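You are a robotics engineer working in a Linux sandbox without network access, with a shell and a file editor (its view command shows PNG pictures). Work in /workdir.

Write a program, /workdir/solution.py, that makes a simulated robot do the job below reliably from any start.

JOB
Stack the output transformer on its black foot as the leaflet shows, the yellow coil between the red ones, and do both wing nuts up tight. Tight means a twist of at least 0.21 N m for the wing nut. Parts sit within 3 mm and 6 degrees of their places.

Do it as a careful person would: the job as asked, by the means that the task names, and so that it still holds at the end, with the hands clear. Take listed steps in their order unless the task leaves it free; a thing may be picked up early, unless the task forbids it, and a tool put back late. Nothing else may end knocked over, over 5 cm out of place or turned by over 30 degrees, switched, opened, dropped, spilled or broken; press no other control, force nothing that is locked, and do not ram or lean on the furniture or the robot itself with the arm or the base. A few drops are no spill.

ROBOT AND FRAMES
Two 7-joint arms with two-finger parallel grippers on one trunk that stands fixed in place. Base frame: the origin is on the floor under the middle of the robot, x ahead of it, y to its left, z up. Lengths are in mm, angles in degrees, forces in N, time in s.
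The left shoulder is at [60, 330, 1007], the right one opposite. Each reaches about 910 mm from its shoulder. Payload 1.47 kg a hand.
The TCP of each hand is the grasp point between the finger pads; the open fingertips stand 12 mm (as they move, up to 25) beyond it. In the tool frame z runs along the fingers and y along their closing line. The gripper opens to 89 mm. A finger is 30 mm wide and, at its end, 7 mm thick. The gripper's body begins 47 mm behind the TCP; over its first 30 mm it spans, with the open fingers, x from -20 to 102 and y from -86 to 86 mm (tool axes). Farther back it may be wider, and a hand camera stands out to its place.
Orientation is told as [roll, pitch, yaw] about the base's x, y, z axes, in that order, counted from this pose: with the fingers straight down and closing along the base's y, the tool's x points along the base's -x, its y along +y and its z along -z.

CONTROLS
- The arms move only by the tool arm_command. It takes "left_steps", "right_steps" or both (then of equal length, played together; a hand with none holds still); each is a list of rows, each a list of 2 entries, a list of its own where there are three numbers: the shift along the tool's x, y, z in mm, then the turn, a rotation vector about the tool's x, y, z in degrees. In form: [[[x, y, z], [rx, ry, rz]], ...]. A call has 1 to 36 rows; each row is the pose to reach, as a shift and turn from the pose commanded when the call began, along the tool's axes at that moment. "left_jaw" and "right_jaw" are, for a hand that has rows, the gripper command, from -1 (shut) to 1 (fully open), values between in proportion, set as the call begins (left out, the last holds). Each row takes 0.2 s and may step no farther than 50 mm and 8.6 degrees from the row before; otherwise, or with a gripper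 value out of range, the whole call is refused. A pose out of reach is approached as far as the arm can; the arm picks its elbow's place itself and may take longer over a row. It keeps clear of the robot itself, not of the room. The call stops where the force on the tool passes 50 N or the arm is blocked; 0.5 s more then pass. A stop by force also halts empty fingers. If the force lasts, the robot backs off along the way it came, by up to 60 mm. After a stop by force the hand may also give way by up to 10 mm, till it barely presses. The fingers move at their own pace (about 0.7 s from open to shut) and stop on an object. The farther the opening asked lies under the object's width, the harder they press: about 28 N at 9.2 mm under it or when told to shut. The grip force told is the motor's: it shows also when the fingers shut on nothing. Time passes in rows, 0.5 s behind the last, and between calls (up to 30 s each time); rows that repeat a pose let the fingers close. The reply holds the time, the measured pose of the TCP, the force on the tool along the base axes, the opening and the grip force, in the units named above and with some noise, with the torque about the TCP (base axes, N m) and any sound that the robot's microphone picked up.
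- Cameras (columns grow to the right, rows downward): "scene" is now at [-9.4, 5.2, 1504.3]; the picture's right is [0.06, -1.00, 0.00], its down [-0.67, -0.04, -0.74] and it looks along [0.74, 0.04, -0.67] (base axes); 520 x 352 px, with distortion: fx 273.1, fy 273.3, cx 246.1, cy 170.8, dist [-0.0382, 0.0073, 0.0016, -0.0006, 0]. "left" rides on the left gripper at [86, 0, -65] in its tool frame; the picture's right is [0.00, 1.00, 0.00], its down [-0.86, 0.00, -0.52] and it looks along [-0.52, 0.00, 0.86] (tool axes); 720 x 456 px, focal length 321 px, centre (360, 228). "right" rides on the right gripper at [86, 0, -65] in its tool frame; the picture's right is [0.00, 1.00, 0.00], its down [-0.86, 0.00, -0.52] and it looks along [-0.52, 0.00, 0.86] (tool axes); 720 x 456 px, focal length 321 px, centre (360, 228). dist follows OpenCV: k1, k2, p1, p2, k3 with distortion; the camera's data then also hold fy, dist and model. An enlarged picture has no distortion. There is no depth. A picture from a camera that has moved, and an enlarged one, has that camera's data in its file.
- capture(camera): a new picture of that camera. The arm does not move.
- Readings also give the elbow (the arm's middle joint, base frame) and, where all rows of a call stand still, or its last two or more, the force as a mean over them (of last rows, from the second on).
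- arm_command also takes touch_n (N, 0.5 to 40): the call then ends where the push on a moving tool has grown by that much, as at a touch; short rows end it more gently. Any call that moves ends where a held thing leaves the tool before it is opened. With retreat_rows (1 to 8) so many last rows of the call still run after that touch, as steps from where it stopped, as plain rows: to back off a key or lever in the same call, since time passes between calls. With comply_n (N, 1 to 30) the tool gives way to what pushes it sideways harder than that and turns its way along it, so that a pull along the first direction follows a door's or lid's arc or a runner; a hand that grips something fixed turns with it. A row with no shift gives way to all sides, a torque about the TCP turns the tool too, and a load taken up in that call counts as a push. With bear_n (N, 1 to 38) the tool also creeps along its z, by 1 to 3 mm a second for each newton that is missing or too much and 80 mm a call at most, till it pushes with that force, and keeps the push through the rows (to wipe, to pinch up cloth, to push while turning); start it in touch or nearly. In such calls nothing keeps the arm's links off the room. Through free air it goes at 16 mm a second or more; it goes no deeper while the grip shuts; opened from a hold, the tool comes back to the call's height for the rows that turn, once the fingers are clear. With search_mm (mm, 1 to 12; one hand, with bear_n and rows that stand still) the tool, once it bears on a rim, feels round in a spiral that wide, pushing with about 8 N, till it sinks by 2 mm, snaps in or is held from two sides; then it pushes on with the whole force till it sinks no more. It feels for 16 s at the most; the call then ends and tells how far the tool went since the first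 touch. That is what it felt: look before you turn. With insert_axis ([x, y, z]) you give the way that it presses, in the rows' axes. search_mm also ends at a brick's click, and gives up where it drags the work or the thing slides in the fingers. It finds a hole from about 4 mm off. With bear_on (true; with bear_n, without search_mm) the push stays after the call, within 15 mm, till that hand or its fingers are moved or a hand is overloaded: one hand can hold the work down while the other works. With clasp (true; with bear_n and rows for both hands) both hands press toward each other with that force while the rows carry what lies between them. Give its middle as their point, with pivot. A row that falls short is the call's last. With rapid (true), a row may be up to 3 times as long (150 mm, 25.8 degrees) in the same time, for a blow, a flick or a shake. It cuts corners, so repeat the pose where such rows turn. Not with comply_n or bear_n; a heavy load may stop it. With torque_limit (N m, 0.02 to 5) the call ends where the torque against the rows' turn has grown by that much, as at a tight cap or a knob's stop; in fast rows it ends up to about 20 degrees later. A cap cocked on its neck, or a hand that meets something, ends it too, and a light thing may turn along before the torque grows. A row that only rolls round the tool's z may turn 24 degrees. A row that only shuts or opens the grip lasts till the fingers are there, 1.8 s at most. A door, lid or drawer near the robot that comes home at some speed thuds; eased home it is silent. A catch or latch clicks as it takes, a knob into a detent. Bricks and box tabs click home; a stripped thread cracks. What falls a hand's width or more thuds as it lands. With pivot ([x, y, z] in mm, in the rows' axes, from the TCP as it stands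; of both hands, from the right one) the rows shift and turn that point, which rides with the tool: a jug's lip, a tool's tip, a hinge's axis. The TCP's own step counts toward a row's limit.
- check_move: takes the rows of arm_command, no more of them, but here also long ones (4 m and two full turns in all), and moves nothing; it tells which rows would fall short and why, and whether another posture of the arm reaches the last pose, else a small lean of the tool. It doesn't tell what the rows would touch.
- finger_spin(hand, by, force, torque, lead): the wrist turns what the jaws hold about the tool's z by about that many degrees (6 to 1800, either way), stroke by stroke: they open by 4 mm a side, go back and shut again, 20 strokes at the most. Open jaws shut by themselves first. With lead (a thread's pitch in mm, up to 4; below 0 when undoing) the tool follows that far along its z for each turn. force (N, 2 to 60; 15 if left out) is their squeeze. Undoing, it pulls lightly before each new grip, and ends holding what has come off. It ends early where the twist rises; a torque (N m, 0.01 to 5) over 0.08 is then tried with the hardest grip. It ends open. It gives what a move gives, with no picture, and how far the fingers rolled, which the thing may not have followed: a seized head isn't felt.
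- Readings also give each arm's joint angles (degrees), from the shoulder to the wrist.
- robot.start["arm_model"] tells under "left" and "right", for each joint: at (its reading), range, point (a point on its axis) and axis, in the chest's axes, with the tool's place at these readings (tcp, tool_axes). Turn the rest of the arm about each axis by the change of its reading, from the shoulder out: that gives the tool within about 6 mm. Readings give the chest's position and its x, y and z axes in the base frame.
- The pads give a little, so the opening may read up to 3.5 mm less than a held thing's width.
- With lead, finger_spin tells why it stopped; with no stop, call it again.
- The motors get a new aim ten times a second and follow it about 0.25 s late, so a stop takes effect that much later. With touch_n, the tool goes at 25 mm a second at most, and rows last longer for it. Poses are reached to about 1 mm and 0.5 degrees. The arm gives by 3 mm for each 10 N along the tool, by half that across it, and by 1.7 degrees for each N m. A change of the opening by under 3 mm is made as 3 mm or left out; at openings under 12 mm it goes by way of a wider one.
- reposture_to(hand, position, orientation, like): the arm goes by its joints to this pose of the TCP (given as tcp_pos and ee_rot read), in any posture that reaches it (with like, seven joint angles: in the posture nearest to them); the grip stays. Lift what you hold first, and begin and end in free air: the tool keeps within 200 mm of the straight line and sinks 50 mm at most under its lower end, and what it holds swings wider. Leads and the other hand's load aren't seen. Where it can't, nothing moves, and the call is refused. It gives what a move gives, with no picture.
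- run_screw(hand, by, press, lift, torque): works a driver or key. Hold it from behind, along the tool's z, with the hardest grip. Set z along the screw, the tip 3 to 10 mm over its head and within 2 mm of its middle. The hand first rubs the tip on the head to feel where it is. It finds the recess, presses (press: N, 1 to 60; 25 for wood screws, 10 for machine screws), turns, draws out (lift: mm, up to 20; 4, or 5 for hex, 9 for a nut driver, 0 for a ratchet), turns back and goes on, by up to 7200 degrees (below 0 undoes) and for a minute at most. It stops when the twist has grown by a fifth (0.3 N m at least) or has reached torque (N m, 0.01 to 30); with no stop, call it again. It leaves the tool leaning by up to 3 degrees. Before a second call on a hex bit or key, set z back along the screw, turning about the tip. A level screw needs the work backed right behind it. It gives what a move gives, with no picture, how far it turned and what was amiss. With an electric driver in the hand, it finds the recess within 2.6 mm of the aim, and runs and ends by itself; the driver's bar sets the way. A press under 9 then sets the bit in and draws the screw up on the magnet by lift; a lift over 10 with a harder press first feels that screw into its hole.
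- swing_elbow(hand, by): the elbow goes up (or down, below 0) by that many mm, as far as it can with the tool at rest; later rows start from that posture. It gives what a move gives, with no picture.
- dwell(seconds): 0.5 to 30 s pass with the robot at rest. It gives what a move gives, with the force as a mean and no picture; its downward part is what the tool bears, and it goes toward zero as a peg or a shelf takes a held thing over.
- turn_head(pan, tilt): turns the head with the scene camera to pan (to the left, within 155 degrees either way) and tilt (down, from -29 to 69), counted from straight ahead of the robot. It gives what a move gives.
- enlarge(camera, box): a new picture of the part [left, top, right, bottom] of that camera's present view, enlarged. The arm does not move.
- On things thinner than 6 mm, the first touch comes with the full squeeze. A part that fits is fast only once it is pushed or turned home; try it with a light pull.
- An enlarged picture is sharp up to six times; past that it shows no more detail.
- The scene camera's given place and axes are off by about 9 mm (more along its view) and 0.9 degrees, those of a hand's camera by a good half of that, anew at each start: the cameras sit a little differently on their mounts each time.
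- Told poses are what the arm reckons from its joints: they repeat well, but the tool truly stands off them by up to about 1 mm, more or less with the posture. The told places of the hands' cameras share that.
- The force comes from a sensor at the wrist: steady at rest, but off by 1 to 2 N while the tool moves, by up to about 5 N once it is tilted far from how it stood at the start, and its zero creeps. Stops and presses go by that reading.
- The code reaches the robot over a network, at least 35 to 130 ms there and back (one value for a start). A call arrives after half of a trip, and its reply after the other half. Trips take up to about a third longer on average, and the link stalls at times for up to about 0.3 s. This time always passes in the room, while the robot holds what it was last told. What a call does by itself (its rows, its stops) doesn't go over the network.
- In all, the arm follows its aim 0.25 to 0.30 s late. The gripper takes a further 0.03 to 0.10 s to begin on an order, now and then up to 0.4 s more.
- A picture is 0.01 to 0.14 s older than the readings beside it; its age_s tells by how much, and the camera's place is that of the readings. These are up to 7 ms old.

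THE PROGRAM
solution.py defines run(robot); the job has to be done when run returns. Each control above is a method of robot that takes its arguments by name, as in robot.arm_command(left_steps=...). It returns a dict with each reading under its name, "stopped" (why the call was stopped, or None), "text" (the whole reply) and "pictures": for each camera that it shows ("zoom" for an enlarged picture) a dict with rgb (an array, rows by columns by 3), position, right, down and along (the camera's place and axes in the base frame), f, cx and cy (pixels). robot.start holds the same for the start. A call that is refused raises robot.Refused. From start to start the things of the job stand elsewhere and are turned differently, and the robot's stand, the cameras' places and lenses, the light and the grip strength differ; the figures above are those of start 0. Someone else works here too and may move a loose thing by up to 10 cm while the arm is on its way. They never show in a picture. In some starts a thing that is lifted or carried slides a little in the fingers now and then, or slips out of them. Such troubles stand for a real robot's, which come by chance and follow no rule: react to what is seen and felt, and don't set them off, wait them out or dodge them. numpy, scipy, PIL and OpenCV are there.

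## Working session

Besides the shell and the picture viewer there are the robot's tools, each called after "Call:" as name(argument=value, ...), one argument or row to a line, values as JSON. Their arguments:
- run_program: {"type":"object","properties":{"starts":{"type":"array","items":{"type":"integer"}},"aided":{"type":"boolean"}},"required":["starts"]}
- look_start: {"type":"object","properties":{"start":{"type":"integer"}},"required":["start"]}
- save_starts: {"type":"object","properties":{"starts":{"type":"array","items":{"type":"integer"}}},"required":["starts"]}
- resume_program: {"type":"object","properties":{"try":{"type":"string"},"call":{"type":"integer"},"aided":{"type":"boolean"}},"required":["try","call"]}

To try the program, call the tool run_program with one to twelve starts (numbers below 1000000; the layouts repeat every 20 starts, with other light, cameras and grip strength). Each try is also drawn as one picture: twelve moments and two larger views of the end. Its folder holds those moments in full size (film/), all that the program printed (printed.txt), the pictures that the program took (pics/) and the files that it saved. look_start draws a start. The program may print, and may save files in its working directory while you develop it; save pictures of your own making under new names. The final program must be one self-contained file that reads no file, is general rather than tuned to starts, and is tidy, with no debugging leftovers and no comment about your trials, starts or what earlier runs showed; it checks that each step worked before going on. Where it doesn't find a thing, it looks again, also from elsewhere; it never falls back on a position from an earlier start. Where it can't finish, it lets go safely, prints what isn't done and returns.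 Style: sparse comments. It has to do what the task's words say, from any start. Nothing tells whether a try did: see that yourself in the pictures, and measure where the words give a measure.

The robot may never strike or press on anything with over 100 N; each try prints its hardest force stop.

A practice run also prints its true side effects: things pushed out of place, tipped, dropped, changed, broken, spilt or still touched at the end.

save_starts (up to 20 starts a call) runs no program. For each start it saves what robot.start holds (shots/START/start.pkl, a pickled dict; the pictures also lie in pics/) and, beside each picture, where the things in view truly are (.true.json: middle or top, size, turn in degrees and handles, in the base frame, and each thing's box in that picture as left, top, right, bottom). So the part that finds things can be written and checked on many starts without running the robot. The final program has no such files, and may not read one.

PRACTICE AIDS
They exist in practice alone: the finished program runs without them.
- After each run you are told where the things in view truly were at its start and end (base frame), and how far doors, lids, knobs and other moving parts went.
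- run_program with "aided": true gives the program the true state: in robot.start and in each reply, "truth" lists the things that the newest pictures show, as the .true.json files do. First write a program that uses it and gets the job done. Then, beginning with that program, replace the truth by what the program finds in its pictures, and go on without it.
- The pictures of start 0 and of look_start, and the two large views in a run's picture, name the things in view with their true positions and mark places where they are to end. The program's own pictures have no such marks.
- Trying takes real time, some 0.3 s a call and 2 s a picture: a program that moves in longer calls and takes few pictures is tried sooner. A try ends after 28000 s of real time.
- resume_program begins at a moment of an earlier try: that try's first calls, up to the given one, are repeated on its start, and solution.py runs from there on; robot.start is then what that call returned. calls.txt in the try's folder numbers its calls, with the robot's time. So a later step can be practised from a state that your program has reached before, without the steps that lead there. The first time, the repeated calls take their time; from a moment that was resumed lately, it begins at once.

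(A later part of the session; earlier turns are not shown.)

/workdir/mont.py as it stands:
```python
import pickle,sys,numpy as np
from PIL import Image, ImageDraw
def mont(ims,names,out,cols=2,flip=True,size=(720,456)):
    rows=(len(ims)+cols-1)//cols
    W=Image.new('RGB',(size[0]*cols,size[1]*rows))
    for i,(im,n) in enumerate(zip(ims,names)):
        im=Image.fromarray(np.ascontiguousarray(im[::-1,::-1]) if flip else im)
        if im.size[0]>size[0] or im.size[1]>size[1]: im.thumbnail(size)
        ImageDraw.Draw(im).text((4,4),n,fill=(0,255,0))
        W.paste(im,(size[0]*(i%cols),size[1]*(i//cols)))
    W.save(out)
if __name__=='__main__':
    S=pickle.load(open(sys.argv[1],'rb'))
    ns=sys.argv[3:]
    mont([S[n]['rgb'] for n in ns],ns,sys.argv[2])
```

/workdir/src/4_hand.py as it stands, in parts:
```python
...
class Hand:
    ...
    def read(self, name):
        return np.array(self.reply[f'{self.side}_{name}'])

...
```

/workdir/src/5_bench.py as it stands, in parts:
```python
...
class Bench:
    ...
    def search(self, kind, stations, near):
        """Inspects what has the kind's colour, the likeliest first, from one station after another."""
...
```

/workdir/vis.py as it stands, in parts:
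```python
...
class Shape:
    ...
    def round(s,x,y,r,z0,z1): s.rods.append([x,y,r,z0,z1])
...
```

```bash
cd /workdir && cat lib.py; cat runs/040_start63/pics/489_zoom.json; echo; awk 'NR>=309{printf "%s:%.1f%s ", $1,$2-p,(substr($4,1,1)=="e"?"E\n":"")} {p=$2}' runs/040_start63/calls.txt
```

```text
import glob,pickle
for _f in sorted(glob.glob('/workdir/src/*.py')): exec(compile(open(_f).read(),_f,'exec'))
np.set_printoptions(precision=2,suppress=True,linewidth=200)
from mont import mont
def draw(view,body,others=(),im=None,col=(0,255,0)):
    im=(255*(view.rgb/255.)**.7).astype('u1') if im is None else im
    P,D=view.visible(body,others)
    if len(P)==0: return im
    uv=view.project(apply(body.T,P))[0]; t=unit(view.project(apply(body.T,P+.1*D))[0]-uv)
    for p,d in zip(uv-.5,t): cv2.line(im,tuple(((p-2*d)*16).round().astype(int)),tuple(((p+2*d)*16).round().astype(int)),col,1,cv2.LINE_AA,4)
    return im
def mklens(T):
    l=Lens(); l.T=T; return l
{"position": [722.7, -186.7, 969.5], "right": [-0.9503, -0.3113, 0.0002], "down": [-0.2662, 0.8132, 0.5175], "along": [-0.1612, 0.4916, -0.8557], "f": 1041.2, "cx": 343.8, "cy": 88.5, "age_s": 0.045}
309:5.4 310:0.0E
 311:1.4 312:1.6 313:1.1 314:7.6 315:1.2 316:1.1 317:4.7 318:0.1E
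 319:1.7 320:1.6 321:1.1 322:6.0 323:1.0 324:0.9 325:1.0 326:0.9 327:1.0 328:1.0 329:0.9 330:1.0 331:0.9 332:1.0 333:0.9 334:1.0 335:1.0 336:0.9 337:1.0 338:0.9 339:1.0 340:1.0 341:0.9 342:1.0 343:1.1 344:1.1 345:4.2 346:0.0E
 347:1.4 348:1.5 349:1.2 350:9.5 351:1.0 352:1.1 353:2.2 354:0.0E
 355:1.3 356:1.6 357:1.1 358:1.9 359:0.9 360:1.0 361:0.9 362:1.0 363:0.8 364:1.3 365:1.1 366:1.6 367:0.0E
 368:1.8 369:1.5 370:1.2 371:6.3 372:1.0 373:1.0 374:0.9 375:1.0 376:0.9 377:1.0 378:0.9 379:1.0 380:0.9 381:1.0 382:1.0 383:0.9 384:1.0 385:0.9 386:1.0 387:0.9 388:1.0 389:1.0 390:0.9 391:1.0 392:1.1 393:1.2 394:3.5 395:0.3E
 396:1.8 397:1.5 398:1.2 399:1.9 400:1.0 401:0.9 402:1.0 403:0.7 404:1.2 405:1.1 406:3.7 407:0.1E
 408:1.3 409:1.6 410:1.1 411:2.3 412:1.0 413:0.9 414:1.0 415:1.0 416:0.9 417:0.8 418:1.1 419:1.1 420:3.0 421:0.1E
 422:1.7 423:1.5 424:1.2 425:2.2 426:1.0 427:1.0 428:0.9 429:1.0 430:0.7 431:1.0 432:1.2 433:1.1 434:0.1E
 435:1.7 436:1.5 437:1.2 438:4.4 439:0.9 440:1.1 441:7.2 442:0.0E
 443:1.8 444:1.5 445:1.2 446:1.5 447:0.9 448:1.2 449:1.7 450:0.1E
 451:1.7 452:1.6 453:1.1 454:4.0 455:1.1 456:1.1 457:4.6 458:0.1E
 459:1.7 460:1.5 461:1.2 462:1.5 463:1.1 464:1.1 465:4.2 466:1.4 467:1.7 468:1.0 469:4.7 470:1.4 471:1.3 472:1.2 473:2.8 474:0.0E
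 475:1.8 476:1.5 477:1.2 478:1.8 479:0.9 480:1.0 481:0.9 482:0.8 483:1.2 484:0.9 485:1.6 486:0.0E
 487:1.7 488:1.7 489:1.0 490:9.8 491:1.0 492:0.9 493:1.0 494:1.0 495:0.9 496:1.0 497:0.9 498:1.0 499:0.9 500:1.0 501:1.0 502:1.0 503:1.0 504:0.9 505:1.0 506:0.9 507:1.0 508:0.9 509:1.0 510:1.0 511:1.3 512:1.1 513:5.2 514:0.0E
 515:1.8 516:1.5 517:1.2 518:1.8 519:1.0 520:0.9 521:0.8 522:1.1 523:1.1 524:2.2 525:0.1E
 526:1.3 527:1.6 528:1.1 529:5.0 530:0.9 531:1.0 532:0.9 533:1.0 534:1.0 535:0.9 536:1.0 537:0.9 538:1.0 539:1.0 540:0.9 541:1.0 542:0.9 543:1.0 544:0.9 545:1.0 546:1.0 547:0.9 548:1.0 549:0.9 550:1.4 551:1.3 552:2.4 553:0.0E
 554:1.7 555:1.6 556:0.9 557:1.8 558:1.0 559:0.9 560:0.8 561:1.2 562:1.1 563:1.8 564:0.0E
 565:1.3 566:1.6 567:1.1 568:1.8 569:1.0 570:0.9 571:1.0 572:1.0 573:0.9 574:1.0 575:0.9 576:1.0 577:1.0 578:0.9 579:1.0 580:0.9 581:1.0 582:0.9 583:1.0 584:1.1 585:0.7 586:1.0 587:1.1 588:2.7 589:0.1E
 590:1.7 591:1.5 592:1.2 593:1.8 594:1.0 595:0.7 596:1.0 597:1.2 598:2.5 
```

```bash
cd /workdir && cat > bite.py <<'E'
import sys,glob,re,numpy as np
A=[];Z=[]
for pre in sys.argv[1:]:
  for d in sorted(glob.glob('runs/'+pre+'*')):
    try: L=open(d+'/log.txt').read().split('BUILD 11')[-1].split('\n')
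    except: continue
    tot={0:0,1:0}; prev=None; first={}; rd={}; st15=[]; free={0:[],1:[]}; zs=[]
    for l in L:
        m=re.search(r'fit wing nut \[(\S+) (\S+) (\S+) y(\S+)',l)
        if m: k=int(float(m[2])<-50); zs.append(float(m[3])+tot[k]/360)
        m=re.search(r'> r \d+ (\{.*?\})? *\[(.*?)\] \[(.*?)\].* Tz (\S+) w (\S+)',l)
        if not m: continue
        y=float(m[2].split(',')[1]); yaw=float(m[3].split(',')[2]); w=float(m[5]); k=int(y<-50)
        if prev is not None and w<17: tot[k]+=(prev-yaw+90)%360-90
        prev=yaw
        if m[1] and '0.15' in m[1]:
            rd[k]=round(tot[k])
            if 'stopped' in l: st15.append((k,round(tot[k])))
        if m[1] and '0.25' in m[1]:
            if 'stopped' in l: first.setdefault(k,round(tot[k]))
            else: free[k].append((round(tot[k]),float(m[4])))
    print(d[5:],'run',rd,'first stop',first,'end',{k:round(v) for k,v in tot.items()},st15,'z %.1f..%.1f'%(min(zs),max(zs)) if zs else '',{k:v[-1:] for k,v in free.items()})
E
python3 bite.py 027 028 039 041
```

```text
027_start33 run {1: 1902, 0: 2075} first stop {0: 2248, 1: 2256} end {0: 2308, 1: 2306} [] z 850.8..852.1 {0: [(2214, 0.07)], 1: [(2182, 0.07)]}
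027_start34 run {1: 1905, 0: 1895} first stop {1: 2243, 0: 2230} end {0: 2273, 1: 2309} [] z 851.1..852.7 {0: [(2176, 0.01)], 1: [(2185, 0.05)]}
027_start35 run {1: 1904, 0: 1896} first stop {1: 2256, 0: 2245} end {0: 2288, 1: 2326} [] z 850.8..852.2 {0: [(2176, 0.04)], 1: [(2184, 0.04)]}
027_start36 run {1: 1904, 0: 1895} first stop {1: 2258, 0: 2242} end {0: 2307, 1: 2334} [] z 850.1..851.7 {0: [(2175, 0.01)], 1: [(2183, 0.04)]}
027_start37 run {1: 1904, 0: 1897} first stop {1: 2267, 0: 2260} end {0: 2299, 1: 2333} [] z 850.9..852.9 {0: [(2176, 0.03)], 1: [(2183, -0.02)]}
027_start38 run {1: 1903, 0: 2076} first stop {0: 2248, 1: 2243} end {0: 2309, 1: 2295} [] z 850.0..851.5 {0: [(2216, 0.08)], 1: [(2183, 0.03)]}
028_start39 run {1: 1903, 0: 2075} first stop {0: 2246, 1: 2249} end {0: 2307, 1: 2294} [] z 850.5..852.2 {0: [(2215, 0.06)], 1: [(2183, 0.08)]}
028_start40 run {1: 1902, 0: 2074} first stop {0: 2247, 1: 2238} end {0: 2309, 1: 2288} [] z 849.9..851.7 {0: [(2214, 0.03)], 1: [(2182, 0.08)]}
028_start41 run {1: 1903, 0: 1895} first stop {1: 2264, 0: 2244} end {0: 2284, 1: 2332} [] z 850.7..852.2 {0: [(2175, 0.02)], 1: [(2183, 0.03)]}
028_start42 run {1: 1905, 0: 2075} first stop {0: 2247, 1: 2250} end {0: 2313, 1: 2301} [] z 849.6..851.3 {0: [(2215, 0.03)], 1: [(2185, 0.07)]}
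028_start43 run {1: 1902, 0: 2075} first stop {0: 2250, 1: 2252} end {0: 2310, 1: 2302} [] z 850.7..852.7 {0: [(2215, 0.06)], 1: [(2182, 0.05)]}
028_start44 run {1: 1902, 0: 1896} first stop {1: 2238, 0: 2232} end {0: 2274, 1: 2306} [] z 849.5..851.5 {0: [(2176, 0.04)], 1: [(2182, 0.06)]}
028_start45 run {1: 1905, 0: 2073} first stop {0: 2244, 1: 2244} end {0: 2330, 1: 2319} [] z 849.5..851.5 {0: [(2213, 0.07)], 1: [(2185, -0.05)]}
028_start46 run {1: 1904, 0: 1896} first stop {1: 2265, 0: 2239} end {0: 2283, 1: 2331} [] z 850.6..852.4 {0: [(2176, -0.04)], 1: [(2184, -0.01)]}
028_start47 run {1: 1904, 0: 1896} first stop {1: 2254, 0: 2246} end {0: 2286, 1: 2326} [] z 850.4..852.7 {0: [(2177, -0.04)], 1: [(2183, -0.03)]}
028_start48 run {1: 1902, 0: 1897} first stop {1: 2246, 0: 2242} end {0: 2282, 1: 2314} [] z 849.9..851.3 {0: [(2177, -0.02)], 1: [(2182, 0.04)]}
028_start49 run {1: 1903, 0: 2075} first stop {0: 2249, 1: 2275} end {0: 2307, 1: 2325} [] z 851.4..853.1 {0: [(2215, 0.07)], 1: [(2182, 0.08)]}
028_start50 run {1: 1895, 0: 1966} first stop {1: 1921, 0: 1987} end {0: 1994, 1: 1957} [(1, 1895), (0, 1966)] z 851.4..852.5 {0: [], 1: []}
039_start51 run {1: 1904, 0: 1897} first stop {1: 2268, 0: 2244} end {0: 2296, 1: 2354} [] z 850.6..852.0 {0: [(2177, 0.04)], 1: [(2184, 0.03)]}
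039_start52 run {1: 1903, 0: 2075} first stop {0: 2250, 1: 2263} end {0: 2319, 1: 2328} [] z 850.5..852.2 {0: [(2215, 0.06)], 1: [(2183, 0.04)]}
039_start53 run {1: 1904, 0: 2074} first stop {0: 2247, 1: 2245} end {0: 2315, 1: 2310} [] z 850.4..851.8 {0: [(2214, 0.06)], 1: [(2184, 0.08)]}
039_start54 run {1: 1904, 0: 2076} first stop {0: 2247, 1: 2247} end {0: 2316, 1: 2308} [] z 851.3..852.9 {0: [(2215, 0.13)], 1: [(2184, 0.07)]}
039_start55 run {1: 1904, 0: 1895} first stop {1: 2260, 0: 2246} end {0: 2294, 1: 2343} [] z 850.8..852.2 {0: [(2175, 0.01)], 1: [(2184, 0.07)]}
039_start56 run {1: 1904, 0: 2074} first stop {0: 2246, 1: 2255} end {0: 2319, 1: 2319} [] z 850.4..852.2 {0: [(2214, 0.11)], 1: [(2184, 0.04)]}
039_start57 run {1: 1902, 0: 1897} first stop {1: 2263, 0: 2244} end {0: 2295, 1: 2342} [] z 850.7..852.5 {0: [(2176, 0.02)], 1: [(2183, 0.03)]}
039_start58 run {1: 1902, 0: 2074} first stop {0: 2246, 1: 2248} end {0: 2316, 1: 2313} [] z 850.4..853.0 {0: [(2214, 0.12)], 1: [(2182, 0.06)]}
041_start63 run {1: 1904, 0: 1895} first stop {1: 2241, 0: 2242} end {0: 2293, 1: 2321} [] z 850.7..851.9 {0: [(2174, 0.0)], 1: [(2184, 0.07)]}
```

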